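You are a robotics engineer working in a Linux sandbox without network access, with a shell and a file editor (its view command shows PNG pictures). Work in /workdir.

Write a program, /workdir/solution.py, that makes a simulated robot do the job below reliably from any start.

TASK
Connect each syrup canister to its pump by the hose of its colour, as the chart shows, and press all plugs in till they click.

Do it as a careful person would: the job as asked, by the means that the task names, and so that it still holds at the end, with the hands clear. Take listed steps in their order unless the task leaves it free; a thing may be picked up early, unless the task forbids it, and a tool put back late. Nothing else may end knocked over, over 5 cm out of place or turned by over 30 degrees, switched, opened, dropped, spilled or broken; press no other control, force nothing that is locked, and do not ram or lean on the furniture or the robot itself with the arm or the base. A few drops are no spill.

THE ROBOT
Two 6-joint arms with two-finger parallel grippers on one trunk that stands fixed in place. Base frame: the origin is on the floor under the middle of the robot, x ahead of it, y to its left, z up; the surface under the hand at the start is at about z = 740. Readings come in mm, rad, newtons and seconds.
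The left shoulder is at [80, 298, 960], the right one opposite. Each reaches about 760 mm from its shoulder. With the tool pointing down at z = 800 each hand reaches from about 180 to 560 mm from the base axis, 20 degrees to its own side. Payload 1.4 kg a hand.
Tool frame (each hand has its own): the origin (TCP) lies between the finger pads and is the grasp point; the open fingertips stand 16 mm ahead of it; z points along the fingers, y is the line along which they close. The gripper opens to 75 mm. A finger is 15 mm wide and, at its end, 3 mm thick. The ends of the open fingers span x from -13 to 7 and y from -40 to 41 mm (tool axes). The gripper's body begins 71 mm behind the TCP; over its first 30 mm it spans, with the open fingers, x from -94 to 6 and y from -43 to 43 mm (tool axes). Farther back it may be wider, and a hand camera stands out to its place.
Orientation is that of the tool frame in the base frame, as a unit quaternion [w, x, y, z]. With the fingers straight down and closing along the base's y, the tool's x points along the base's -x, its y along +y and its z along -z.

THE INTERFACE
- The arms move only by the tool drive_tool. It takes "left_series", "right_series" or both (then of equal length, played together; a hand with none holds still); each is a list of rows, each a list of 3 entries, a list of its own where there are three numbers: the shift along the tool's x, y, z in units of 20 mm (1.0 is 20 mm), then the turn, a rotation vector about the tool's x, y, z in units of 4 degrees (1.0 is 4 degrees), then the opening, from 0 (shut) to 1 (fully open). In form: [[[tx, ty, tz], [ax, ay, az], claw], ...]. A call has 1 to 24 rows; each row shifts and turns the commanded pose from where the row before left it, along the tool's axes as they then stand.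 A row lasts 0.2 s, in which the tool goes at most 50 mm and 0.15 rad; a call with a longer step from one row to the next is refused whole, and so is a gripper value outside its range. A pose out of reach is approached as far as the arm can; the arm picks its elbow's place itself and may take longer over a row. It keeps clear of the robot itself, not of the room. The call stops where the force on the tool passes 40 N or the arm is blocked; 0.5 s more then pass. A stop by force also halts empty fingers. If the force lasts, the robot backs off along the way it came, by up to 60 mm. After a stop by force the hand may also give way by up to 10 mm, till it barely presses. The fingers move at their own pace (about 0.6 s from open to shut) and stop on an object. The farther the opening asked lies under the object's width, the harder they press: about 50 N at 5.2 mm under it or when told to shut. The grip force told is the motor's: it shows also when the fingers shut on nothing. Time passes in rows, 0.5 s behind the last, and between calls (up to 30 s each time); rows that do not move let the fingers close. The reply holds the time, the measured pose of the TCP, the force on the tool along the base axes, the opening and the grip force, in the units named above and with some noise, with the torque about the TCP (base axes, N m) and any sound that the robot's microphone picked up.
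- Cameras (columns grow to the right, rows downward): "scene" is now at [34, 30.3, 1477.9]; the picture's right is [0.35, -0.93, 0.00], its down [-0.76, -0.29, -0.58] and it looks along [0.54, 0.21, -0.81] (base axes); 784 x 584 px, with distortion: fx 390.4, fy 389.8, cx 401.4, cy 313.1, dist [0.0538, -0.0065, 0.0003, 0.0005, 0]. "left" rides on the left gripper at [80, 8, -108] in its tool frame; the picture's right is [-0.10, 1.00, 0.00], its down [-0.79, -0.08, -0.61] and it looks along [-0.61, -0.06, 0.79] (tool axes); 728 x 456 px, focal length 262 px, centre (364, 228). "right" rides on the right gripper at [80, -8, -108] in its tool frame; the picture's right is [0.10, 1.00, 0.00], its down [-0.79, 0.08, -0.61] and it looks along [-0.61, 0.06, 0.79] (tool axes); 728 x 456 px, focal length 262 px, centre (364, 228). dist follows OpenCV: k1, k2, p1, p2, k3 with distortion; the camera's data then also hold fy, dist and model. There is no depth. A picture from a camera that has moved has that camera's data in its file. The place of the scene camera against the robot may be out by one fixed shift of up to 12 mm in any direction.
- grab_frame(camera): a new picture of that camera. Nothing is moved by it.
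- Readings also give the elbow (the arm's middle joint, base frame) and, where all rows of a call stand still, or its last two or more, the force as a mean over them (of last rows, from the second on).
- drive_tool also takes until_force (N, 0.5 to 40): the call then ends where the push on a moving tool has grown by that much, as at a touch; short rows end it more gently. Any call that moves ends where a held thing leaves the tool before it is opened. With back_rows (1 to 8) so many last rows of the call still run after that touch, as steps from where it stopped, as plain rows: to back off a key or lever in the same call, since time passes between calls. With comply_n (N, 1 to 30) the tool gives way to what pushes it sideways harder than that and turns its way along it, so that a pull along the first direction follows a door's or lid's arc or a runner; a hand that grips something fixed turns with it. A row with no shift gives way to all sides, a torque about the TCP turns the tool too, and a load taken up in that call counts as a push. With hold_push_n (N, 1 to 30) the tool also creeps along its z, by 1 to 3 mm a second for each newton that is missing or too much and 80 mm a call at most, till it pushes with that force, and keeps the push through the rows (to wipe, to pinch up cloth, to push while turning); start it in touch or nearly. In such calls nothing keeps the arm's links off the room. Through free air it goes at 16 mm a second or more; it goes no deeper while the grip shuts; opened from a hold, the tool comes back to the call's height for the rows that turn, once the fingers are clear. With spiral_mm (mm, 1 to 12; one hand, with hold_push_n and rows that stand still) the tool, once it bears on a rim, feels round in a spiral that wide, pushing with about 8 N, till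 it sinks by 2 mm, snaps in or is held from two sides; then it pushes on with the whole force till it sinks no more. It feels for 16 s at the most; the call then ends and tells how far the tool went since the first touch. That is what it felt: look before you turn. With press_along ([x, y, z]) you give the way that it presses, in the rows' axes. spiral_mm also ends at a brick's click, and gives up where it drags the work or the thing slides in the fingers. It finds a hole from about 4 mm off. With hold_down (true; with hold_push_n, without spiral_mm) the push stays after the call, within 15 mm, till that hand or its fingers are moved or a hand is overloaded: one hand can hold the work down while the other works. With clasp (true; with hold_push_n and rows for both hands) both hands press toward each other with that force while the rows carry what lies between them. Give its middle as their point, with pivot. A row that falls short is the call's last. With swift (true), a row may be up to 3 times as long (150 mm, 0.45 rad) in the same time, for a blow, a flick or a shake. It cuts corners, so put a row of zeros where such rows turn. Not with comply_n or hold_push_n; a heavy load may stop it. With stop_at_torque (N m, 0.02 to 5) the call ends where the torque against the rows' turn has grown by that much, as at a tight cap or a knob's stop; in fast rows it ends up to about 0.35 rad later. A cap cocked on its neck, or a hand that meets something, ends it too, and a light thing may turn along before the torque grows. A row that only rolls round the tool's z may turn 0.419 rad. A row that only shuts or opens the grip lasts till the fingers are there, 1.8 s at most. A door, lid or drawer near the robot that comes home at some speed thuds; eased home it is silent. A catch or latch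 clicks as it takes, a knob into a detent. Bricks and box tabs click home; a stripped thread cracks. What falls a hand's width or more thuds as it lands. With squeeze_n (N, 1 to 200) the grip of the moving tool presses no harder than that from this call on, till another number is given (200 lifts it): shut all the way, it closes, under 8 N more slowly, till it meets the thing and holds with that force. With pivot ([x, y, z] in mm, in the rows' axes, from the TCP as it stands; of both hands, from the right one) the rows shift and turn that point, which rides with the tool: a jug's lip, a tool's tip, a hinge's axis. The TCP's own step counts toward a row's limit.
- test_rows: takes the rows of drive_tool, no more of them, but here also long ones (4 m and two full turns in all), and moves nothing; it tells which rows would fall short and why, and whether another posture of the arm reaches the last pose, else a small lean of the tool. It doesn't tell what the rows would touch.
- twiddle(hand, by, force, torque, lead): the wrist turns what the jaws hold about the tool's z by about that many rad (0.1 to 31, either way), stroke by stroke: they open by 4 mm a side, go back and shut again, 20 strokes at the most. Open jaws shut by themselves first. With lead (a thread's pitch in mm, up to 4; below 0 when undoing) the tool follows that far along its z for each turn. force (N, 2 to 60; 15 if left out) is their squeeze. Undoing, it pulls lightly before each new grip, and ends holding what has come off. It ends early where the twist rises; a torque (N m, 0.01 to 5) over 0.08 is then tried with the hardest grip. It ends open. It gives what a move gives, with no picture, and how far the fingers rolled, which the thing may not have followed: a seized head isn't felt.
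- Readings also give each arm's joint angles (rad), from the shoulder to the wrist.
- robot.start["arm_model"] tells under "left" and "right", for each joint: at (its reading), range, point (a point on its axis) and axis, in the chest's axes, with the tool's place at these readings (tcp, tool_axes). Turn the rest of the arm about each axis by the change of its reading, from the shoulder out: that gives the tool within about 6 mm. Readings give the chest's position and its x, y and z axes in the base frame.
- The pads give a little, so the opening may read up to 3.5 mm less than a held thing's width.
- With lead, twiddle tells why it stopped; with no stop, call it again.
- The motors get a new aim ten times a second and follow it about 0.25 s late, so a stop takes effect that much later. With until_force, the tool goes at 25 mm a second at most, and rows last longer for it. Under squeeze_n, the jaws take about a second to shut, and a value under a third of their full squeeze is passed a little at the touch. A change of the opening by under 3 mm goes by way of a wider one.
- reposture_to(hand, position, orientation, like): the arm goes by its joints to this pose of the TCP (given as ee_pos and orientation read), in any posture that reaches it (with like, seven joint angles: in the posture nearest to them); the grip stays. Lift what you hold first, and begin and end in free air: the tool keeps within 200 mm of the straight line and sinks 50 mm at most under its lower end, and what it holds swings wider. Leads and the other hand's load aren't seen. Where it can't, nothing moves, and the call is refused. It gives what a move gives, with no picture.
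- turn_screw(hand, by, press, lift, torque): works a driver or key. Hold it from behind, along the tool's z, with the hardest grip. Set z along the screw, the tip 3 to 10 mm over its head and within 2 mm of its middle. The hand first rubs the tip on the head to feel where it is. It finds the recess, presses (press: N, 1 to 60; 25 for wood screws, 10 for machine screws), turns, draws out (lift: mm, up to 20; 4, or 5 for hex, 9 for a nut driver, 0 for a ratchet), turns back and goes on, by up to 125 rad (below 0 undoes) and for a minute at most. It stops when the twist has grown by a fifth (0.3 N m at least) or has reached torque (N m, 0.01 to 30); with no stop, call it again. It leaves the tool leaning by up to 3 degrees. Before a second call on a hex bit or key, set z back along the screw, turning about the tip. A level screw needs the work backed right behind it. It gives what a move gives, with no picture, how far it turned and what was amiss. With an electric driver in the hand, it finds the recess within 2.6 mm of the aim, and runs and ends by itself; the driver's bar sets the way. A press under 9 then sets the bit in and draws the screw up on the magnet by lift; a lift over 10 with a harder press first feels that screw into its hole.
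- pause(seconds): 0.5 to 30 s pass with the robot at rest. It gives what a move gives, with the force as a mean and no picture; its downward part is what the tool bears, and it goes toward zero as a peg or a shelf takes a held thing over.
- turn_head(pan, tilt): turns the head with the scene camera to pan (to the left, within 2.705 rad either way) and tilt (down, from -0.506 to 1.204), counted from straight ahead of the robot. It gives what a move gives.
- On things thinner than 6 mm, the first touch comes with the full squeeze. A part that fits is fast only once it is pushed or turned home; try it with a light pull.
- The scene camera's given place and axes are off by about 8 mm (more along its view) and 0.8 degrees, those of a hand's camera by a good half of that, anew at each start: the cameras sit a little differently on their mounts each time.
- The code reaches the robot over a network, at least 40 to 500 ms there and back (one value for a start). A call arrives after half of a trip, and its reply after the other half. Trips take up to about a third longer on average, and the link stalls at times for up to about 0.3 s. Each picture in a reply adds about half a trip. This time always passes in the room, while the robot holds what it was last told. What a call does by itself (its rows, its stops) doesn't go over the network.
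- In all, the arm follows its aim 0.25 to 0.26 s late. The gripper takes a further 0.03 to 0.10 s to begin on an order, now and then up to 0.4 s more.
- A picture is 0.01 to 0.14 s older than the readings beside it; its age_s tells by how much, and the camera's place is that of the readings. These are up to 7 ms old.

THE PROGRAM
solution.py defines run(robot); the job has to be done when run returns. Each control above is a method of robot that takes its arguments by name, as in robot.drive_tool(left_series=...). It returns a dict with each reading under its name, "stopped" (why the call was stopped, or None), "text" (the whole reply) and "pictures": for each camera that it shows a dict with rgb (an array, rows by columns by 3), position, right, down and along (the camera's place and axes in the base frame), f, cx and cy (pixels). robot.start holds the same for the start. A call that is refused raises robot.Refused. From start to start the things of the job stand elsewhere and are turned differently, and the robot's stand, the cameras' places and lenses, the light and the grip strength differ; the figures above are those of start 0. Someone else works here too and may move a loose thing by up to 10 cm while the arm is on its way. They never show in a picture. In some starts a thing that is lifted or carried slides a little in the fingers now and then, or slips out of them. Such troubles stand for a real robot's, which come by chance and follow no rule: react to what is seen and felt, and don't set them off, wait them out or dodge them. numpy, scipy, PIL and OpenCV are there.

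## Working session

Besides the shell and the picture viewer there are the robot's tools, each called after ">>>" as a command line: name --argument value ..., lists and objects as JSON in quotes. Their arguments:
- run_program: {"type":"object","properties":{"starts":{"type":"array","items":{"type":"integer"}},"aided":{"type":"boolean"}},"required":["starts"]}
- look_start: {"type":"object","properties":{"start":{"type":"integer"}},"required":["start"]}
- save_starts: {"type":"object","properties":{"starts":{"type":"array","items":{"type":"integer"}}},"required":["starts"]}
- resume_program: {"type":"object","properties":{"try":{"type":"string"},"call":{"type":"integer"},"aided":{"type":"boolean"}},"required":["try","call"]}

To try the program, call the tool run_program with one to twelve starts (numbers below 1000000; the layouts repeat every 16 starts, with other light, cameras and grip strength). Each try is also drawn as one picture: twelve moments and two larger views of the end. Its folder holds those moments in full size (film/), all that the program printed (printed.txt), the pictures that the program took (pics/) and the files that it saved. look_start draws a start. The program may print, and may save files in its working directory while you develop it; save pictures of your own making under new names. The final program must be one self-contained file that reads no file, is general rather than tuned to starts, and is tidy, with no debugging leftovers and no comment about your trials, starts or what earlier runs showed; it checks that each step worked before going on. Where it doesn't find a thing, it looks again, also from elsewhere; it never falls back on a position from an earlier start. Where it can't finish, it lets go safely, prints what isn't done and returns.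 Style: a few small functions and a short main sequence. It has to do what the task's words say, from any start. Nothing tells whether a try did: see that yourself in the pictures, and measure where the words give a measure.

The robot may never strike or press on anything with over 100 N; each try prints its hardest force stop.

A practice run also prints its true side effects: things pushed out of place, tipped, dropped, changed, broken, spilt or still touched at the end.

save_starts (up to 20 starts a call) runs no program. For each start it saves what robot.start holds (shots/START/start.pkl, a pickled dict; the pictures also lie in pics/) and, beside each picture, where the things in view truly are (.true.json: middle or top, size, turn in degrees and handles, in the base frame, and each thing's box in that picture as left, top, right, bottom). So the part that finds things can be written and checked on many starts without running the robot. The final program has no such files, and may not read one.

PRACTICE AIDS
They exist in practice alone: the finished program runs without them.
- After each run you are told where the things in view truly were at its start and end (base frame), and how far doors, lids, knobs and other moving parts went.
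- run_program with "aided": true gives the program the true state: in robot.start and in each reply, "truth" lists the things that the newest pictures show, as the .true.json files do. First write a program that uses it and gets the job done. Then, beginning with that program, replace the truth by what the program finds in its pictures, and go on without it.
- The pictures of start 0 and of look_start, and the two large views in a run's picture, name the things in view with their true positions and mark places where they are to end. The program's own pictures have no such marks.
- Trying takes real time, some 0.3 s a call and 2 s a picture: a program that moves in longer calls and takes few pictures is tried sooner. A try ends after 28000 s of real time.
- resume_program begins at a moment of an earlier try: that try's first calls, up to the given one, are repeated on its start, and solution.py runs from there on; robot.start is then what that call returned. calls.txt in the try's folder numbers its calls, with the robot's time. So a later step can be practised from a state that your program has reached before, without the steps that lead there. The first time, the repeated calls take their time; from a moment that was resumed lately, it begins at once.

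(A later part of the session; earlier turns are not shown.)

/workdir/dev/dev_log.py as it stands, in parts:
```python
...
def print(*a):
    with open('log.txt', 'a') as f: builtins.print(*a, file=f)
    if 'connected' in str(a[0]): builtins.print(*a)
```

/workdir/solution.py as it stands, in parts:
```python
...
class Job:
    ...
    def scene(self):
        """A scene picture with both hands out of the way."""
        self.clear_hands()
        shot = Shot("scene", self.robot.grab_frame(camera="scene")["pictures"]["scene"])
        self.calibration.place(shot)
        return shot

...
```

View /tmp/m0.png

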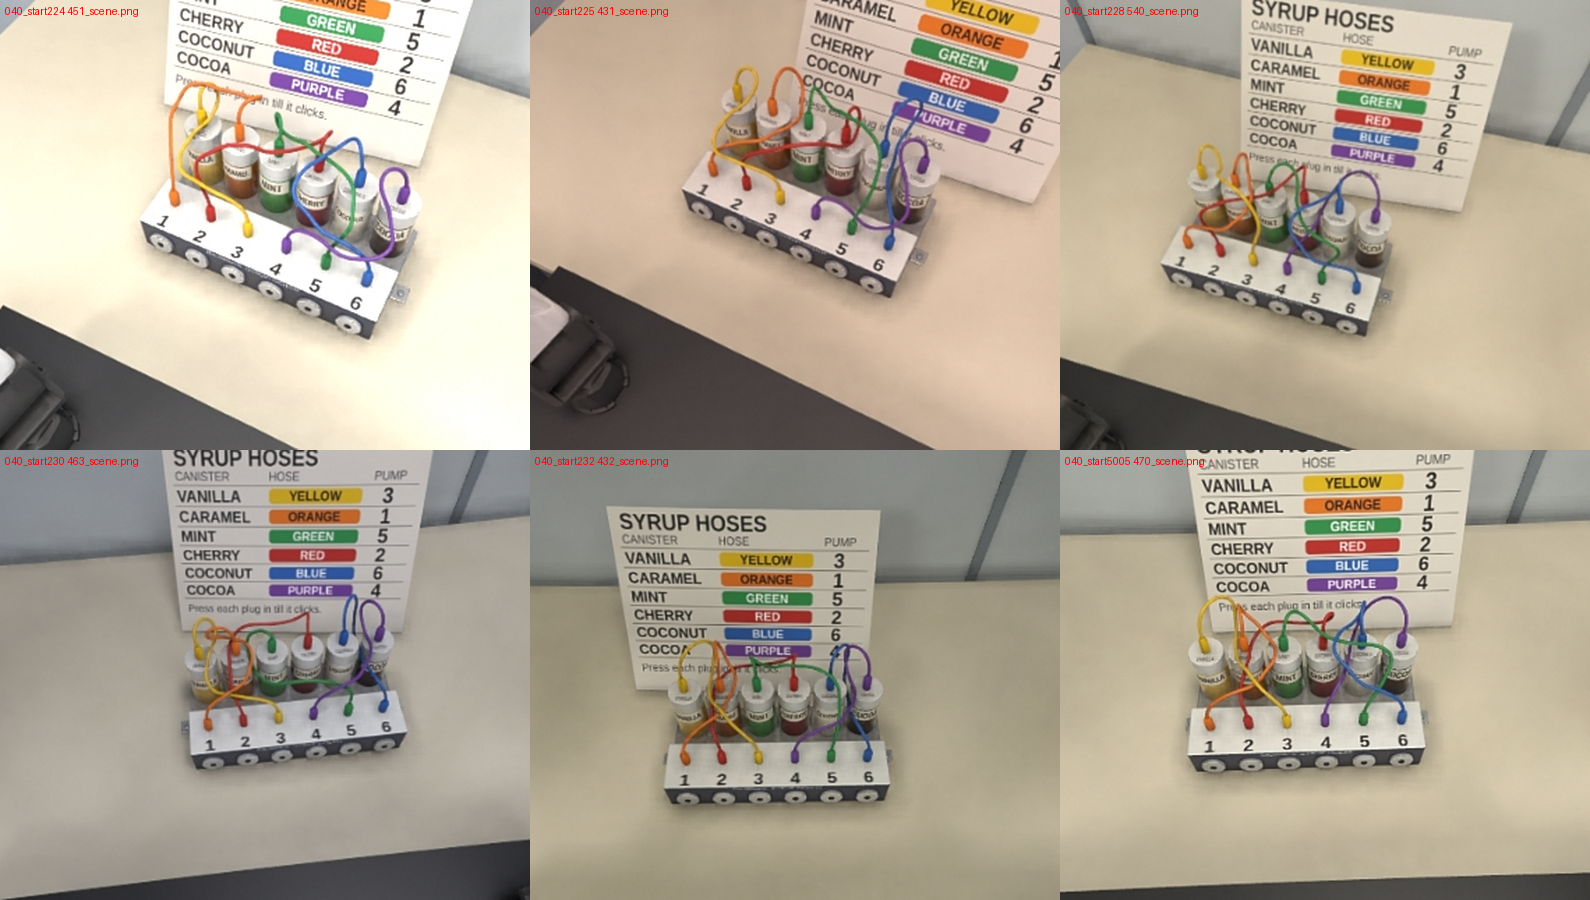

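```bash
cd /workdir; cmp solution.py dev/bak11/final.py && echo same; wc -l solution.py; ls
```

```text
same
2093 solution.py
__pycache__
dev
pics
runs
shots
solution.py
start0
```

>>> run_program --starts '[234,235,5022,239,229]'

```text
start 234: the program ran to its end; ended at 1080 s after 564 calls; force stops 0; side effects: none; picture: runs/041_start234/film.png
truly, at the start (base frame, mm): yellow hose middle [502.0, 533.0, 743.0]; yellow hose plug middle [384.0, 444.0, 746.0], turned -70.0 degrees; orange hose middle [556.0, -179.0, 743.0]; orange hose plug middle [408.0, -186.0, 746.0], turned -72.0 degrees; orange hose plug middle [678.0, -96.0, 746.0], turned -72.0 degrees; green hose middle [413.0, -4.0, 743.0]; green hose plug middle [268.0, 26.0, 746.0], turned -87.0 degrees; green hose plug middle [553.0, 43.0, 746.0], turned -87.0 degrees; red hose middle [437.0, 703.0, 743.0]; red hose plug middle [312.0, 624.0, 746.0], turned -73.0 degrees; red hose plug middle [584.0, 707.0, 746.0], turned -73.0 degrees; blue hose middle [418.0, 571.0, 745.0]; blue hose plug middle [280.0, 536.0, 746.0], turned -89.0 degrees; blue hose plug middle [544.0, 507.0, 747.0], turned -106.0 degrees; purple hose middle [446.0, -67.0, 743.0]; purple hose plug middle [299.0, -49.0, 746.0], turned -82.0 degrees
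truly, at the end (base frame, mm): yellow hose middle [511.0, 326.0, 905.0]; yellow hose plug middle [545.0, 410.0, 873.0], turned 171.0 degrees; yellow hose plug middle [455.0, 298.0, 808.0], turned 131.0 degrees; orange hose middle [545.0, 378.0, 871.0]; orange hose plug middle [455.0, 410.0, 808.0], turned -57.0 degrees; orange hose plug middle [545.0, 354.0, 873.0], turned 22.0 degrees; green hose middle [535.0, 227.0, 887.0]; green hose plug middle [456.0, 186.0, 808.0], turned -66.0 degrees; green hose plug middle [545.0, 298.0, 873.0], turned 55.0 degrees; red hose middle [531.0, 306.0, 895.0]; red hose plug middle [455.0, 354.0, 808.0], turned -75.0 degrees; red hose plug middle [545.0, 242.0, 874.0], turned -180.0 degrees; blue hose middle [537.0, 155.0, 877.0]; blue hose plug middle [455.0, 130.0, 808.0], turned -68.0 degrees; blue hose plug middle [545.0, 186.0, 873.0], turned 141.0 degrees; purple hose middle [479.0, 163.0, 878.0]
the plug does not click
the blue plug is laid down again
the plug does not click
the purple plug is laid down again
no purple plug lies where one was expected
all six hoses are connected, and all plugs have clicked

start 235: the program ran to its end; ended at 975 s after 510 calls; force stops 0; side effects: none; picture: runs/041_start235/film.png
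truly, at the start (base frame, mm): yellow hose middle [418.0, 579.0, 743.0]; yellow hose plug middle [275.0, 540.0, 746.0], turned -90.0 degrees; yellow hose plug middle [560.0, 540.0, 746.0], turned -90.0 degrees; orange hose middle [553.0, -216.0, 743.0]; orange hose plug middle [405.0, -201.0, 746.0], turned -80.0 degrees; orange hose plug middle [686.0, -153.0, 746.0], turned -80.0 degrees; green hose middle [552.0, -58.0, 745.0]; green hose plug middle [436.0, 36.0, 747.0], turned -113.0 degrees; green hose plug middle [698.0, -83.0, 746.0], turned -116.0 degrees; red hose middle [430.0, 641.0, 743.0]; red hose plug middle [283.0, 627.0, 746.0], turned -100.0 degrees; red hose plug middle [564.0, 578.0, 746.0], turned -100.0 degrees; blue hose middle [438.0, 400.0, 743.0]; blue hose plug middle [316.0, 316.0, 746.0], turned -71.0 degrees; purple hose middle [448.0, -33.0, 743.0]; purple hose plug middle [302.0, 10.0, 746.0], turned -89.0 degrees
truly, at the end (base frame, mm): yellow hose middle [532.0, 317.0, 885.0]; yellow hose plug middle [455.0, 248.0, 808.0], turned -59.0 degrees; yellow hose plug middle [545.0, 360.0, 873.0], turned -143.0 degrees; orange hose middle [502.0, 292.0, 880.0]; orange hose plug middle [455.0, 360.0, 808.0], turned -98.0 degrees; orange hose plug middle [545.0, 304.0, 874.0], turned 5.0 degrees; green hose middle [518.0, 177.0, 900.0]; green hose plug middle [455.0, 136.0, 808.0], turned -73.0 degrees; green hose plug middle [545.0, 248.0, 873.0], turned 34.0 degrees; red hose middle [539.0, 267.0, 883.0]; red hose plug middle [455.0, 304.0, 808.0], turned -68.0 degrees; red hose plug middle [545.0, 192.0, 873.0], turned -162.0 degrees; blue hose middle [541.0, 93.0, 878.0]; blue hose plug middle [545.0, 136.0, 873.0], turned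 -143.0 degrees; blue hose plug middle [455.0, 80.0, 808.0], turned 112.0 degrees; purple hose middle [501.0, 114.0, 870.0]
the plug does not click
the blue plug is laid down again
the right hand cannot take the green plug as it lies
the right hand cannot take the green plug as it lies
all six hoses are connected, and all plugs have clicked

start 5022: the program ran to its end; ended at 953 s after 443 calls; force stops 0; side effects: none; picture: runs/041_start5022/film.png
truly, at the start (base frame, mm): yellow hose middle [390.0, 444.0, 745.0]; yellow hose plug middle [250.0, 398.0, 746.0], turned -89.0 degrees; yellow hose plug middle [534.0, 413.0, 751.0], turned -88.0 degrees; orange hose middle [394.0, -349.0, 743.0]; orange hose plug middle [249.0, -317.0, 746.0], turned -87.0 degrees; orange hose plug middle [534.0, -304.0, 746.0], turned -87.0 degrees; green hose middle [425.0, -165.0, 743.0]; green hose plug middle [279.0, -124.0, 746.0], turned -92.0 degrees; green hose plug middle [564.0, -134.0, 746.0], turned -92.0 degrees; red hose middle [471.0, 396.0, 743.0]; red hose plug middle [351.0, 309.0, 746.0], turned -69.0 degrees; red hose plug middle [619.0, 410.0, 746.0], turned -70.0 degrees; blue hose middle [375.0, 373.0, 745.0]; blue hose plug middle [229.0, 338.0, 746.0], turned -92.0 degrees; blue hose plug middle [521.0, 340.0, 747.0], turned -84.0 degrees; purple hose middle [472.0, -226.0, 743.0]
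truly, at the end (base frame, mm): yellow hose middle [490.0, 156.0, 884.0]; yellow hose plug middle [405.0, 98.0, 808.0], turned -68.0 degrees; yellow hose plug middle [495.0, 210.0, 874.0], turned -139.0 degrees; orange hose middle [486.0, 172.0, 885.0]; orange hose plug middle [405.0, 210.0, 808.0], turned -66.0 degrees; orange hose plug middle [495.0, 154.0, 873.0], turned 43.0 degrees; green hose middle [489.0, 33.0, 883.0]; green hose plug middle [405.0, -14.0, 808.0], turned -67.0 degrees; green hose plug middle [495.0, 98.0, 873.0], turned 27.0 degrees; red hose middle [470.0, 114.0, 900.0]; red hose plug middle [405.0, 154.0, 808.0], turned -67.0 degrees; red hose plug middle [496.0, 42.0, 873.0], turned -165.0 degrees; blue hose middle [461.0, -1.0, 881.0]; blue hose plug middle [405.0, -70.0, 808.0], turned -55.0 degrees; blue hose plug middle [495.0, -14.0, 873.0], turned -107.0 degrees; purple hose middle [478.0, -24.0, 882.0]
something lies in the way of the fingers
all six hoses are connected, and all plugs have clicked

start 239: the program ran to its end; ended at 831 s after 433 calls; force stops 0; side effects: none; picture: runs/041_start239/film.png
truly, at the start (base frame, mm): yellow hose middle [439.0, 622.0, 743.0]; yellow hose plug middle [299.0, 578.0, 746.0], turned -88.0 degrees; yellow hose plug middle [583.0, 588.0, 746.0], turned -88.0 degrees; orange hose middle [476.0, -163.0, 743.0]; orange hose plug middle [339.0, -108.0, 746.0], turned -97.0 degrees; orange hose plug middle [622.0, -141.0, 746.0], turned -97.0 degrees; green hose middle [570.0, 31.0, 743.0]; green hose plug middle [429.0, 74.0, 746.0], turned -91.0 degrees; green hose plug middle [714.0, 67.0, 746.0], turned -91.0 degrees; red hose middle [442.0, 710.0,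 743.0]; red hose plug middle [313.0, 639.0, 746.0], turned -76.0 degrees; red hose plug middle [590.0, 706.0, 746.0], turned -76.0 degrees; blue hose middle [402.0, 483.0, 743.0]; blue hose plug middle [272.0, 414.0, 746.0], turned -77.0 degrees; blue hose plug middle [550.0, 476.0, 746.0], turned -77.0 degrees; purple hose middle [465.0, -70.0, 743.0]
truly, at the end (base frame, mm): yellow hose middle [532.0, 362.0, 884.0]; yellow hose plug middle [455.0, 298.0, 808.0], turned -58.0 degrees; yellow hose plug middle [545.0, 410.0, 873.0], turned -172.0 degrees; orange hose middle [534.0, 356.0, 885.0]; orange hose plug middle [455.0, 410.0, 808.0], turned -63.0 degrees; orange hose plug middle [545.0, 354.0, 873.0], turned -18.0 degrees; green hose middle [520.0, 231.0, 898.0]; green hose plug middle [455.0, 186.0, 808.0], turned -73.0 degrees; green hose plug middle [545.0, 298.0, 873.0], turned 43.0 degrees; red hose middle [540.0, 303.0, 877.0]; red hose plug middle [455.0, 354.0, 809.0], turned -73.0 degrees; red hose plug middle [545.0, 242.0, 873.0], turned 174.0 degrees; blue hose middle [537.0, 169.0, 886.0]; blue hose plug middle [455.0, 130.0, 808.0], turned -69.0 degrees; blue hose plug middle [545.0, 186.0, 873.0], turned -140.0 degrees; purple hose middle [542.0, 191.0, 882.0]
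all six hoses are connected, and all plugs have clicked

start 229: the program ran to its end; ended at 1486 s after 612 calls; force stops 0; side effects: none; picture: runs/041_start229/film.png
truly, at the start (base frame, mm): yellow hose middle [318.0, 426.0, 743.0]; yellow hose plug middle [176.0, 386.0, 746.0], turned -90.0 degrees; yellow hose plug middle [462.0, 389.0, 746.0], turned -90.0 degrees; orange hose middle [405.0, -350.0, 743.0]; orange hose plug middle [261.0, -316.0, 746.0], turned -88.0 degrees; orange hose plug middle [545.0, -305.0, 746.0], turned -88.0 degrees; green hose middle [454.0, -214.0, 743.0]; green hose plug middle [306.0, -211.0, 746.0], turned -76.0 degrees; green hose plug middle [582.0, -141.0, 746.0], turned -76.0 degrees; red hose middle [395.0, 495.0, 743.0]; red hose plug middle [250.0, 465.0, 746.0], turned -93.0 degrees; red hose plug middle [535.0, 447.0, 746.0], turned -93.0 degrees; blue hose middle [336.0, 377.0, 743.0]; blue hose plug middle [198.0, 325.0, 746.0], turned -85.0 degrees; blue hose plug middle [482.0, 352.0, 746.0], turned -85.0 degrees; purple hose middle [379.0, -224.0, 750.0]
truly, at the end (base frame, mm): yellow hose middle [413.0, 146.0, 898.0]; yellow hose plug middle [445.0, 210.0, 873.0], turned -99.0 degrees; yellow hose plug middle [355.0, 98.0, 809.0], turned 126.0 degrees; orange hose middle [444.0, 178.0, 885.0]; orange hose plug middle [355.0, 210.0, 808.0], turned -38.0 degrees; orange hose plug middle [445.0, 154.0, 873.0], turned -21.0 degrees; green hose middle [405.0, 51.0, 891.0]; green hose plug middle [355.0, -14.0, 808.0], turned -98.0 degrees; green hose plug middle [445.0, 98.0, 875.0], turned 25.0 degrees; red hose middle [410.0, 83.0, 885.0]; red hose plug middle [355.0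, 154.0, 808.0], turned -37.0 degrees; red hose plug middle [445.0, 42.0, 874.0], turned -177.0 degrees; blue hose middle [410.0, -7.0, 871.0]; blue hose plug middle [355.0, -70.0, 809.0], turned -27.0 degrees; blue hose plug middle [445.0, -14.0, 873.0], turned -153.0 degrees; purple hose middle [435.0, -21.0, 882.0]
no orange plug lies where one was expected
the left hand cannot take the yellow plug as it lies
the plug does not click
the purple plug is laid down again
the left arm was stopped: left hand out of reach, approached as far as the arm can: row 5 (row 5: the arm would meet the robot's body; short by 11.0 mm and 0.122 rad)
the yellow plug is laid down again
no yellow plug lies where one was expected
all six hoses are connected, and all plugs have clicked
```

```bash
cd /workdir; cat dev/ends.py; python3 dev/ends.py 041; ls /tmp/m*.png; ls runs/041_start234 runs/041_start234/film
```

```text
from PIL import Image, ImageDraw
import glob,os,sys
ds=sorted(glob.glob(f'/workdir/runs/{sys.argv[1]}_*'))
W=Image.new('RGB',(530*3,450*((len(ds)+2)//3)))
for i,d in enumerate(ds):
    f=sorted(glob.glob(d+'/pics/*scene.png'),key=lambda f:int(os.path.basename(f).split('_')[0]))[-1]
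    im=Image.open(f).convert('RGB').crop((210,100,590,423)).resize((530,450),Image.LANCZOS)
    ImageDraw.Draw(im).text((5,5),os.path.basename(d)+' '+os.path.basename(f),fill=(255,0,0))
    W.paste(im,(530*(i%3),450*(i//3)))
W.save('/tmp/m0.png')
/tmp/m.png
/tmp/m0.png
/tmp/m1.png
/tmp/m2.png
/tmp/m3.png
runs/041_start234:
calls.txt
film
film.png
pics
printed.txt
solution.py

runs/041_start234/film:
00_0s.png
01_53s.png
02_100s.png
03_162s.png
04_250s.png
05_367s.png
06_558s.png
07_648s.png
08_773s.png
09_894s.png
10_1009s.png
11_1080s.png
```

View /tmp/m0.png

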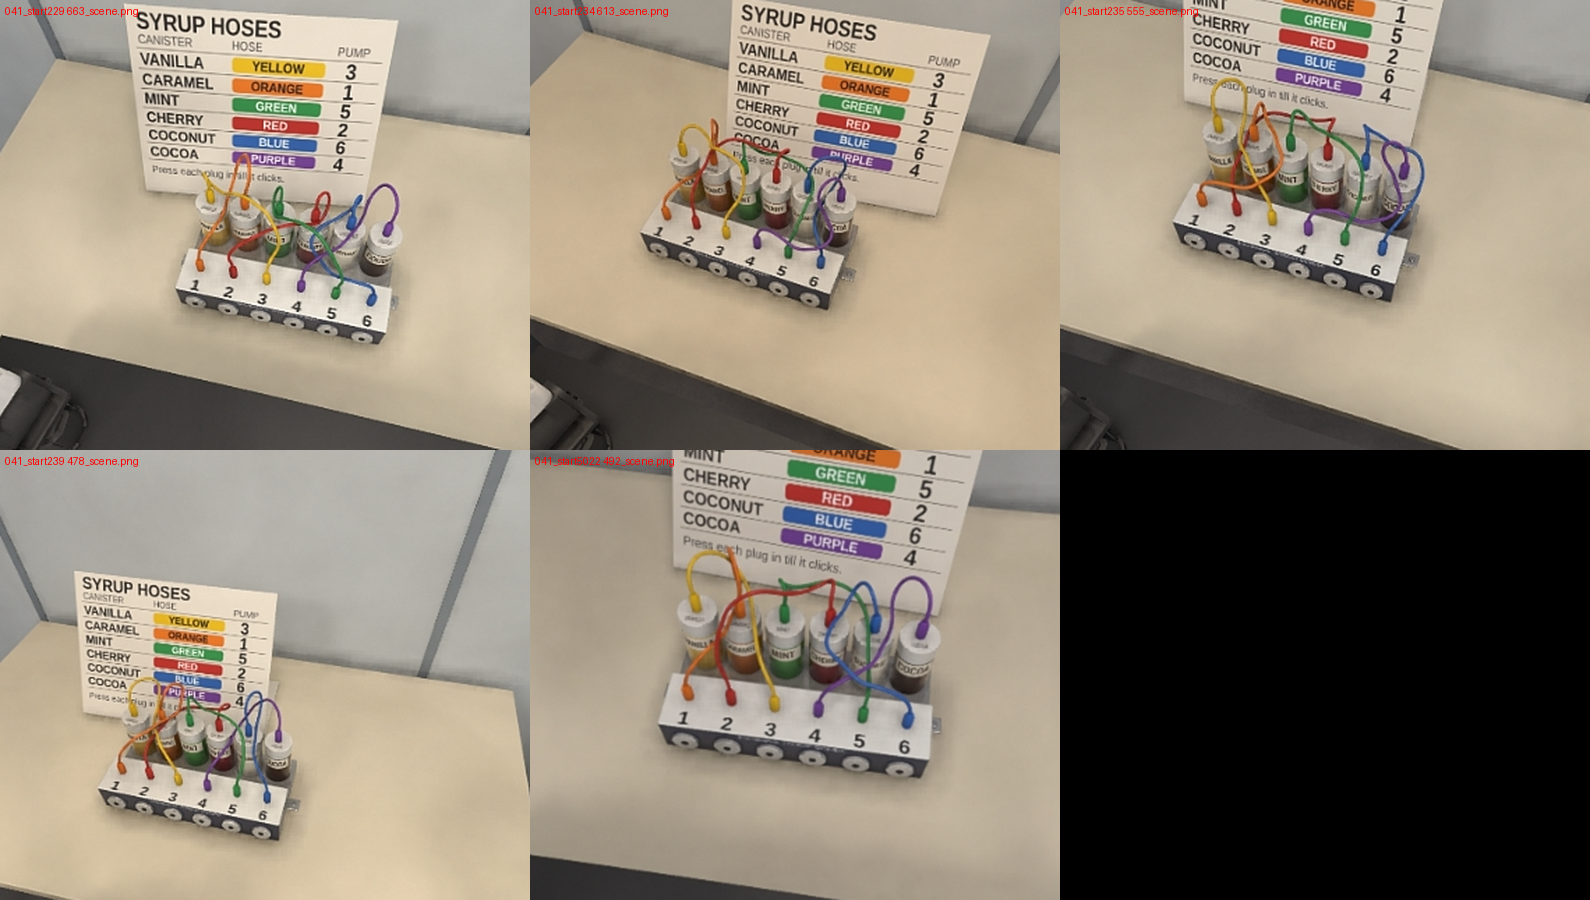

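View /workdir/runs/041_start229/film.png

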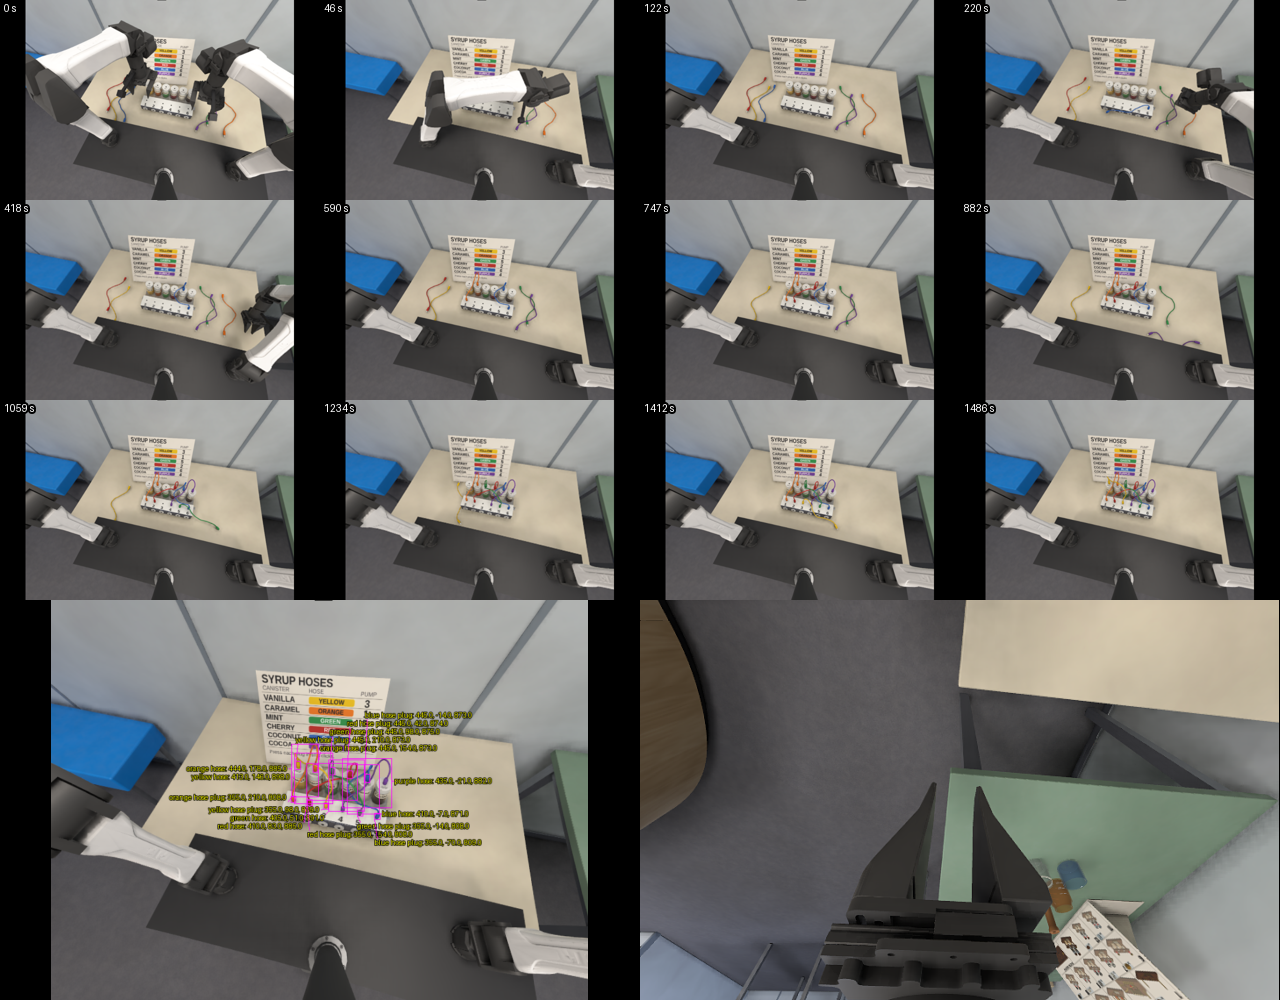

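```bash
cd /workdir/runs/041_start229; head -c 1500 calls.txt; echo; grep -n -i "click" calls.txt | cut -c1-260 | head -30; cat printed.txt; grep -n "click" /workdir/solution.py
```

```text
1 1.5 s drive_tool
2 5.4 s drive_tool
3 7.2 s drive_tool
4 11.6 s drive_tool
5 11.9 s grab_frame
6 19.9 s drive_tool
7 20.2 s grab_frame
8 24.5 s drive_tool
9 24.9 s grab_frame
10 28.9 s drive_tool
11 29.2 s grab_frame
12 33.1 s drive_tool
13 33.4 s grab_frame
14 37.2 s drive_tool
15 37.5 s grab_frame
16 39.9 s drive_tool
17 40.3 s grab_frame
18 43.1 s drive_tool
19 43.5 s grab_frame
20 46.4 s drive_tool
21 52.3 s drive_tool
22 58.6 s drive_tool
23 59.0 s grab_frame
24 63.1 s drive_tool
25 63.5 s grab_frame
26 66.9 s drive_tool
27 67.2 s grab_frame
28 71.9 s drive_tool
29 72.3 s grab_frame
30 75.2 s drive_tool
31 75.5 s grab_frame
32 78.7 s drive_tool
33 79.1 s grab_frame
34 82.0 s drive_tool
35 82.3 s grab_frame
36 85.2 s drive_tool
37 90.2 s drive_tool
38 90.6 s grab_frame
39 93.5 s drive_tool
40 98.0 s drive_tool
41 98.4 s grab_frame
42 101.2 s drive_tool
43 105.3 s drive_tool
44 107.4 s drive_tool
45 112.8 s drive_tool
46 113.1 s grab_frame
47 115.9 s drive_tool
48 120.9 s drive_tool
49 121.5 s grab_frame
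50 148.2 s drive_tool
51 152.1 s drive_tool
52 152.4 s grab_frame
53 155.5 s drive_tool
54 155.8 s grab_frame
55 158.1 s drive_tool
56 159.6 s drive_tool
57 160.7 s drive_tool
58 161.9 s drive_tool
59 163.2 s drive_tool
60 164.9 s drive_tool
61 171.3 s drive_tool
62 174.4 s drive_tool
63 174.8 s grab_frame
64 176.2 s drive_tool
65 177.7 s drive_tool
66 180.0 s drive_tool
67 181.2 s drive_tool
68 182.3 s drive_tool
69 183.6 s drive_tool
70 184.9 s drive_tool
71 186.8 s dr
no orange plug lies where one was expected
the left hand cannot take the yellow plug as it lies
the plug does not click
the purple plug is laid down again
the left arm was stopped: left hand out of reach, approached as far as the arm can: row 5 (row 5: the arm would meet the robot's body; short by 11.0 mm and 0.122 rad)
the yellow plug is laid down again
no yellow plug lies where one was expected
all six hoses are connected, and all plugs have clicked
1770:            if not self.clicked:
1775:    def clicked(self):
1791:        if 2.2 < self.where()[2] < 5.5 and not self.clicked:
1793:        return self.clicked or self.where()[2] > 3.4
1814:        if self.clicked or x < self.USUAL + 3.5:
1838:        """Presses harder and harder till the plug clicks. One that sticks is gripped anew."""
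1842:                if force <= strongest and not (self.clicked or self.tipped):
1846:            if self.clicked or not stands:
1849:        if not self.clicked:
1850:            self.arm.give_up("the plug does not click")
2002:        """Finds the socket and presses the plug in; till it has clicked, it counts as unsure."""
2080:        print("not connected: " + ", ".join(missing) if missing else "all six hoses are connected, and all plugs have clicked")
```

```bash
cd /workdir/runs; for d in 040_* 041_*; do echo "== $d"; cat $d/printed.txt; done
```

```text
== 040_start224
all six hoses are connected, and all plugs have clicked
== 040_start225
all six hoses are connected, and all plugs have clicked
== 040_start228
all six hoses are connected, and all plugs have clicked
== 040_start230
the plug does not click
the orange plug is laid down again
all six hoses are connected, and all plugs have clicked
== 040_start232
all six hoses are connected, and all plugs have clicked
== 040_start5005
the left arm was stopped: left hand out of reach, approached as far as the arm can: row 6 (row 6: the arm would meet the robot's body; short by 14.0 mm and 0.017 rad)
all six hoses are connected, and all plugs have clicked
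== 041_start229
no orange plug lies where one was expected
the left hand cannot take the yellow plug as it lies
the plug does not click
the purple plug is laid down again
the left arm was stopped: left hand out of reach, approached as far as the arm can: row 5 (row 5: the arm would meet the robot's body; short by 11.0 mm and 0.122 rad)
the yellow plug is laid down again
no yellow plug lies where one was expected
all six hoses are connected, and all plugs have clicked
== 041_start234
the plug does not click
the blue plug is laid down again
the plug does not click
the purple plug is laid down again
no purple plug lies where one was expected
all six hoses are connected, and all plugs have clicked
== 041_start235
the plug does not click
the blue plug is laid down again
the right hand cannot take the green plug as it lies
the right hand cannot take the green plug as it lies
all six hoses are connected, and all plugs have clicked
== 041_start239
all six hoses are connected, and all plugs have clicked
== 041_start5022
something lies in the way of the fingers
all six hoses are connected, and all plugs have clicked
```

```bash
cd /workdir; sed -n 1735,1875p solution.py; sed -n 1990,2093p solution.py; grep -n "sound" solution.py
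```

```text
    FUNNEL, USUAL = 2.2, 2.0
    SPOTS = np.mgrid[-9:16:0.5, -5:5.1:0.5].reshape(2, -1).T
    CHANCE = np.prod((1 + ((SPOTS - [USUAL, 0]) / [3, 3]) ** 2) ** [-0.8, -3.5], axis=1)

    def __init__(self, arm, colour, socket, plan):
        shot = arm.look()
        arm.calibration.learn(shot)
        plug = shot.correction @ arm.tool @ plan.goal.held
        caught = (colours_caught(shot, plug) - {colour}) & arm.room.loose_hoses_at(plan.plug.centre)
        if caught:
            arm.room.bent |= caught
            raise Trouble(f"another hose has come along with the {colour} plug")
        farther = protrusion(shot, colour, plug)
        self.arm, self.angle, self.give, self.entry = arm, plan.angle, np.zeros(6), None
        self.held = plan.goal.held @ pose(np.eye(3), farther * UP)
        self.place = invert(shot.correction) @ pose(plan.goal.place[:3, :3], arm.room.socket(socket) + GRIP_FRONT * UP)

    def posture(self, spot, depth):
        """The posture with the pin's tip at a place."""
        return self.arm.solve(self.place @ pose(np.eye(3), [*spot, depth - PIN_LENGTH]) @ invert(self.held))

    def where(self):
        """The place of the pin's tip; the links bend under the push."""
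        bend = self.arm.calibration.x[Calibration.SAG[self.arm.side]] * STIFFNESS * self.give
        tool = self.arm.linkage.tool(self.arm.q - bend)
        return apply(invert(self.place) @ tool @ self.held, PIN_LENGTH * UP)

    def press(self, spot, depths, force, lag=0.0):
        """Moves the pin through the depths, and leans on it at the last."""
        postures = [self.posture(spot, depth) for depth in depths]
        self.give = self.arm.linkage.give(postures[-1], self.held, force)
        aims = [q - self.arm.error(q) + lag for q in postures]
        try:
            self.arm.drive(aims[:-1] + [aims[-1] + self.give], 6 if len(depths) > 1 else 15)
        except Trouble:
            if not self.clicked:
                raise
        check_grip(self.arm)

    @property
    def clicked(self):
        return self.arm.heard.rfind("snap") > self.arm.heard.rfind("pop")

    @property
    def tipped(self):
        """Whether the hand has wandered since the pin went in, as it does when the plug turns over in the fingers."""
        return np.linalg.norm(self.where()[:2] - self.entry) > 4.8

    def probe(self, spot):
        """Whether the pin goes in at a spot. It comes down slowly, so that the joints lag evenly."""
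        arm, (*here, depth) = self.arm, self.where()
        self.give = np.zeros(6)
        arm.follow([self.posture(here, min(depth, -12)), self.posture(spot, -19)], 15)
        arm.follow([self.posture(spot, -7)], 5)
        self.press(spot, (2, 9), 5, arm.aim - arm.reading)
        self.entry = self.where()[:2]
        if 2.2 < self.where()[2] < 5.5 and not self.clicked:
            self.press(self.entry, [12], 9)
        return self.clicked or self.where()[2] > 3.4

    def find(self):
        """Probes where the socket most likely is, given where the pin has met the rim so far. A rim that is met too
        early tells that the plug sticks out farther than was seen."""
        chance, drift, self.arm.heard = self.CHANCE, np.zeros(2), ""
        for _ in range(20):
            spot = self.SPOTS[(np.exp(-(distances(self.SPOTS, self.SPOTS) / self.FUNNEL) ** 4) @ chance).argmax()]
            if self.probe(spot - drift):
                return
            *met, depth = self.where()
            drift = np.clip(drift + 0.6 * (met - spot), [-5, -3], [5, 3])
            if depth < -2.2:
                self.held, chance = self.held @ pose(np.eye(3), (0.8 - depth) * UP), self.CHANCE
            chance = chance * (1 - 0.85 * np.exp(-(np.linalg.norm(self.SPOTS - met, axis=1) / self.FUNNEL) ** 4))
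        self.arm.give_up("the pin does not find the socket")

    def straighten(self):
        """A socket that is found far ahead tells that the plug leans back. With the grip eased, the hand goes back
        over the socket, and the plug turns upright between the fingers."""
        x, y, depth = self.where()
        if self.clicked or x < self.USUAL + 3.5:
            return
        spot = aim = np.array([self.USUAL + 0.35 * (x - self.USUAL), y])
        self.arm.squeeze(5)
        try:
            for _ in range(3):
                self.press(aim, [depth + 2], 4)
                aim = aim + 0.7 * (spot - self.where()[:2])
        finally:
            self.arm.squeeze(200)
        self.entry = self.where()[:2]

    def regrip(self):
        """Lets the plug stand in the socket, and grips it anew, upright and a little higher."""
        spot = np.maximum(self.where()[:2] / 2, [0.5, -np.inf])
        self.held = plug_in_hand(self.angle)
        self.arm.grip(24)
        self.arm.follow([self.posture(spot, -8), self.posture(spot, 6.5)], 8)
        self.arm.settle(self.posture(spot, 6.5), self.held[:3, 3])
        self.arm.grip(0)
        self.entry = self.where()[:2]
        check_grip(self.arm)

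    def press_home(self):
        """Presses harder and harder till the plug clicks. One that sticks is gripped anew."""
        for strongest in (19, 22, 22):
            spot = self.where()[:2]
            for force in (9, 11, 13, 16, 19, 22):
                if force <= strongest and not (self.clicked or self.tipped):
                    self.press(spot, [PIN_LENGTH + 3], force)
            stands, self.give = self.where()[2] > 6.5 and not self.tipped, np.zeros(6)
            self.arm.drive([self.arm.reading], 25)
            if self.clicked or not stands:
                break
            self.regrip()
        if not self.clicked:
            self.arm.give_up("the plug does not click")


class Job:
    def __init__(self, robot):
        self.robot, self.calibration = robot, Calibration(robot.start)
        self.room = Room(self.calibration)
        self.arms = {side: Arm(robot, side, self.room) for side in SIDES}
        self.wanted, self.colour = {}, None
        self.failures, self.misses, self.redone = Counter(), Counter(), Counter()

    def clear_hands(self):
        for arm in self.arms.values():
            arm.park()

    def scene(self):
        """A scene picture with both hands out of the way."""
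        self.clear_hands()
        shot = Shot("scene", self.robot.grab_frame(camera="scene")["pictures"]["scene"])
        self.calibration.place(shot)
        return shot

    def find_things(self):
        """Finds the doser, the chart and the table, and turns the head if they are not all in view."""
        pan, tilt = self.robot.start["head pan, tilt"]
        for more_pan, more_tilt in ((0, -0.15), (0, -0.3), (0.35, -0.1), (-0.35, -0.1), (0, 0.15), (0, 0)):
            self.insert(arm, planner.socket, plan)
        except Trouble as trouble:
            self.room.bent.add(self.colour)
            if not holds_plug(arm):
                raise
            print(trouble)
            self.take_out(arm, plan, planner.socket)
            back = plan._replace(cost=100, goal=plan.grasp, seats=False)
            lay_down(arm, planner, planner.staging(arm.side, plan.plug, plan.angle, plan.grasp, best=back))
            raise Trouble(f"the {self.colour} plug is laid down again")

    def insert(self, arm, socket, plan):
        """Finds the socket and presses the plug in; till it has clicked, it counts as unsure."""
        insertion = Insertion(arm, self.colour, socket, plan)
        insertion.find()
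        self.room.seated[socket] = self.colour
        self.room.unsure.add(socket)
        insertion.straighten()
        insertion.press_home()
        self.room.unsure.discard(socket)
        self.misses[self.colour] = 0

    def take_out(self, arm, plan, socket):
        draw_up(arm, plan.grasp.held)
        self.forget(socket)

    def forget(self, socket):
        self.room.seated.pop(socket, None)
        self.room.unsure.discard(socket)

    def redo(self, socket):
        """Takes a plug out and seats it again, with its hose laid out anew; every third time it is laid down instead."""
        self.redone[self.colour] += 1
        course = self.room.course(socket)
        del self.room.seated[socket]
        planner = self.planner(self.colour)
        plan = planner.pulling(socket, course, self.redone[self.colour] % 3 > 0)
        self.room.seated[socket] = self.colour
        if plan.cost == np.inf:
            raise Trouble(f"no hand can take the {self.colour} plug out")
        arm = self.arms[plan.side]
        grip_in_socket(arm, plan.grasp)
        if arm.opening < HOSE_RADIUS:
            self.forget(socket)
        check_grip(arm)
        self.take_out(arm, plan, socket)
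        self.deliver(arm, planner, plan)
        self.failures[self.colour] += 1

    def draw_out(self, scene):
        plan = self.planner(self.colour).dragging(scene.T[:3, 3])
        self.misses[self.colour] = 0
        if plan.cost == np.inf:
            self.failures[self.colour] += 4
            raise Trouble(f"neither the {self.colour} hose nor a plug of it is seen within reach")
        drag(self.arms[plan.side], plan)
        self.failures[self.colour] += 1

    def step(self, scene):
        """Brings on the hose that is next in turn. If its loose plugs cannot be had, it is begun anew or drawn out."""
        queue = sorted((self.reluctance(colour, scene), colour) for colour in self.pending())
        self.colour = queue[0][1]
        plugged = self.room.sockets_of(self.colour)
        unsure = [socket for socket in plugged if socket in self.room.unsure]
        if not unsure and self.misses[self.colour] < 3:
            found = self.find_plug(scene, queue[:1] if plugged else queue)
            if found:
                return self.bring(*found)
            if plugged:
                self.room.snagged.add(self.colour)
        self.room.corrections[self.colour] = []
        if plugged:
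            self.redo((unsure or plugged)[0])
        else:
            self.draw_out(scene)

    def connect_all(self):
        for _ in range(MOST_STEPS):
            scene = self.survey()
            if not self.pending():
                return
            try:
                self.step(scene)
            except Exception as trouble:
                print(trouble)
                self.failures[self.colour] += 1
                self.misses[self.colour] += 1

    def report(self):
        missing = self.unfinished() if self.wanted else list(HUES)
        print("not connected: " + ", ".join(missing) if missing else "all six hoses are connected, and all plugs have clicked")


def run(robot):
    job = Job(robot)
    try:
        job.find_things()
        job.calibrate_arms()
        job.read_chart()
        job.connect_all()
    except Exception as trouble:
        print(trouble)
    job.clear_hands()
    job.report()
```

```bash
cd /workdir; grep -n "heard\|\"pop\"\|snap" solution.py; python3 - <<'E'
from PIL import Image, ImageDraw
import glob,os
d='/workdir/runs/041_start229'
fs=sorted(glob.glob(d+'/pics/*scene.png'),key=lambda f:int(os.path.basename(f).split('_')[0]))
print([os.path.basename(f) for f in fs][-12:])
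W=Image.new('RGB',(1600,1000))
for i,f in enumerate(fs[-8:][::2]+[fs[-1]][:0]):
    im=Image.open(f).convert('RGB').crop((335,205,510,315)).resize((800,500),Image.LANCZOS)
    ImageDraw.Draw(im).text((5,5),os.path.basename(f),fill=(255,0,0))
    W.paste(im,(800*(i%2),500*(i//2)))
W.save('/tmp/m1.png')
E
ls runs/041_start229/pics | tail -40 | tr '\n' ' '
```

```text
1328:        self.play, self.heard, self.claw = 0.0, "", 75.0
1336:        heard = "".join(line for line in reply["text"].splitlines() if line.startswith("heard"))
1337:        self.heard += heard
1338:        if "pop" in heard:
1776:        return self.arm.heard.rfind("snap") > self.arm.heard.rfind("pop")
1798:        chance, drift, self.arm.heard = self.CHANCE, np.zeros(2), ""
['322_scene.png', '385_scene.png', '411_scene.png', '444_scene.png', '470_scene.png', '505_scene.png', '526_scene.png', '551_scene.png', '577_scene.png', '584_scene.png', '624_scene.png', '663_scene.png']
526_scene.json 526_scene.png 528_left.json 528_left.png 530_left.json 530_left.png 551_scene.json 551_scene.png 553_left.json 553_left.png 555_left.json 555_left.png 564_left.json 564_left.png 577_scene.json 577_scene.png 580_left.json 580_left.png 584_scene.json 584_scene.png 586_left.json 586_left.png 590_right.json 590_right.png 594_left.json 594_left.png 598_right.json 598_right.png 615_left.json 615_left.png 624_scene.json 624_scene.png 626_right.json 626_right.png 628_right.json 628_right.png 639_right.json 639_right.png 663_scene.json 663_scene.png 
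```

View /tmp/m1.png

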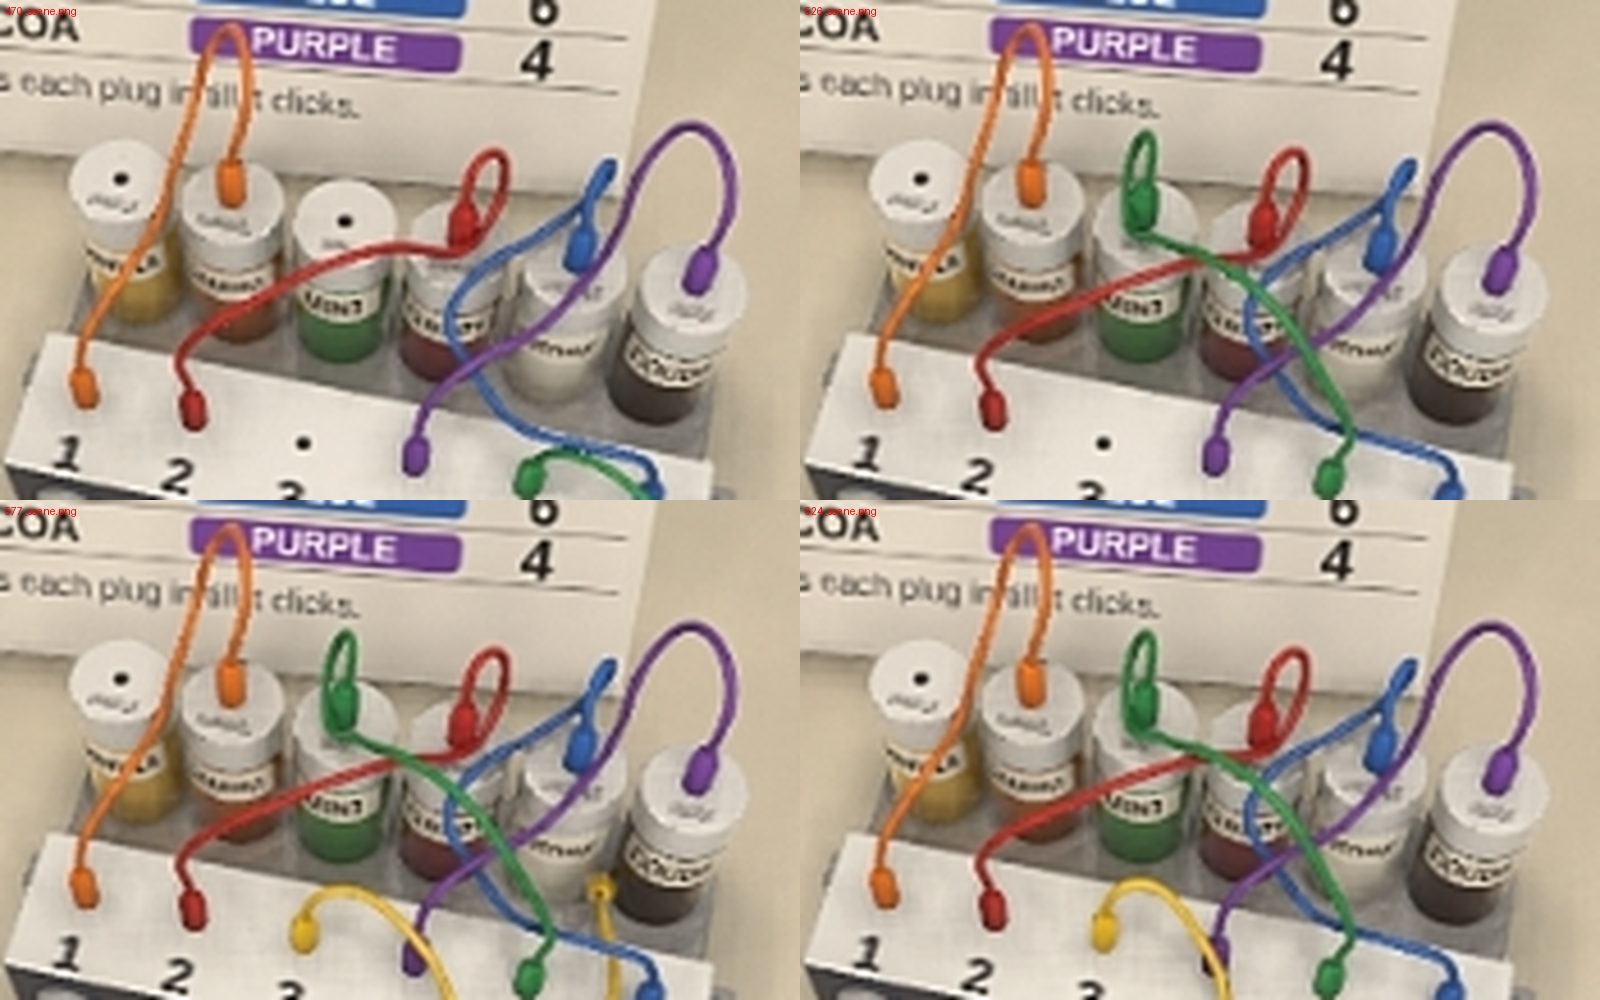

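```bash
cd /workdir; sed -n 1332,1346p solution.py; grep -n -i "open(\|pickle\|\.load\|imread\|imwrite\|truth\|aided\|debug\|^import\|^from" solution.py; cmp solution.py runs/041_start229/solution.py && cmp solution.py runs/040_start224/solution.py && echo "same file as tried"
```

```text
    def note(self, reply):
        self.reply, self.opening = reply, reply[self.side + "_opening"]
        R = Rotation.from_quat(np.roll(reply[self.side + "_orientation"], -1)).as_matrix()
        self.reading = self.linkage.solve(pose(R, reply[self.side + "_ee_pos"]))
        heard = "".join(line for line in reply["text"].splitlines() if line.startswith("heard"))
        self.heard += heard
        if "pop" in heard:
            self.room.unsure.update(list(self.room.seated)[-1:])

    def error(self, q):
        return self.calibration.joint_error(self.side, q, self.play)

    @property
    def q(self):
        return self.reading + self.error(self.reading)
5:import functools
6:import itertools
7:from collections import Counter, namedtuple
9:import cv2
10:import numpy as np
11:from scipy.optimize import least_squares, linear_sum_assignment
12:from scipy.spatial.transform import Rotation
same file as tried
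```

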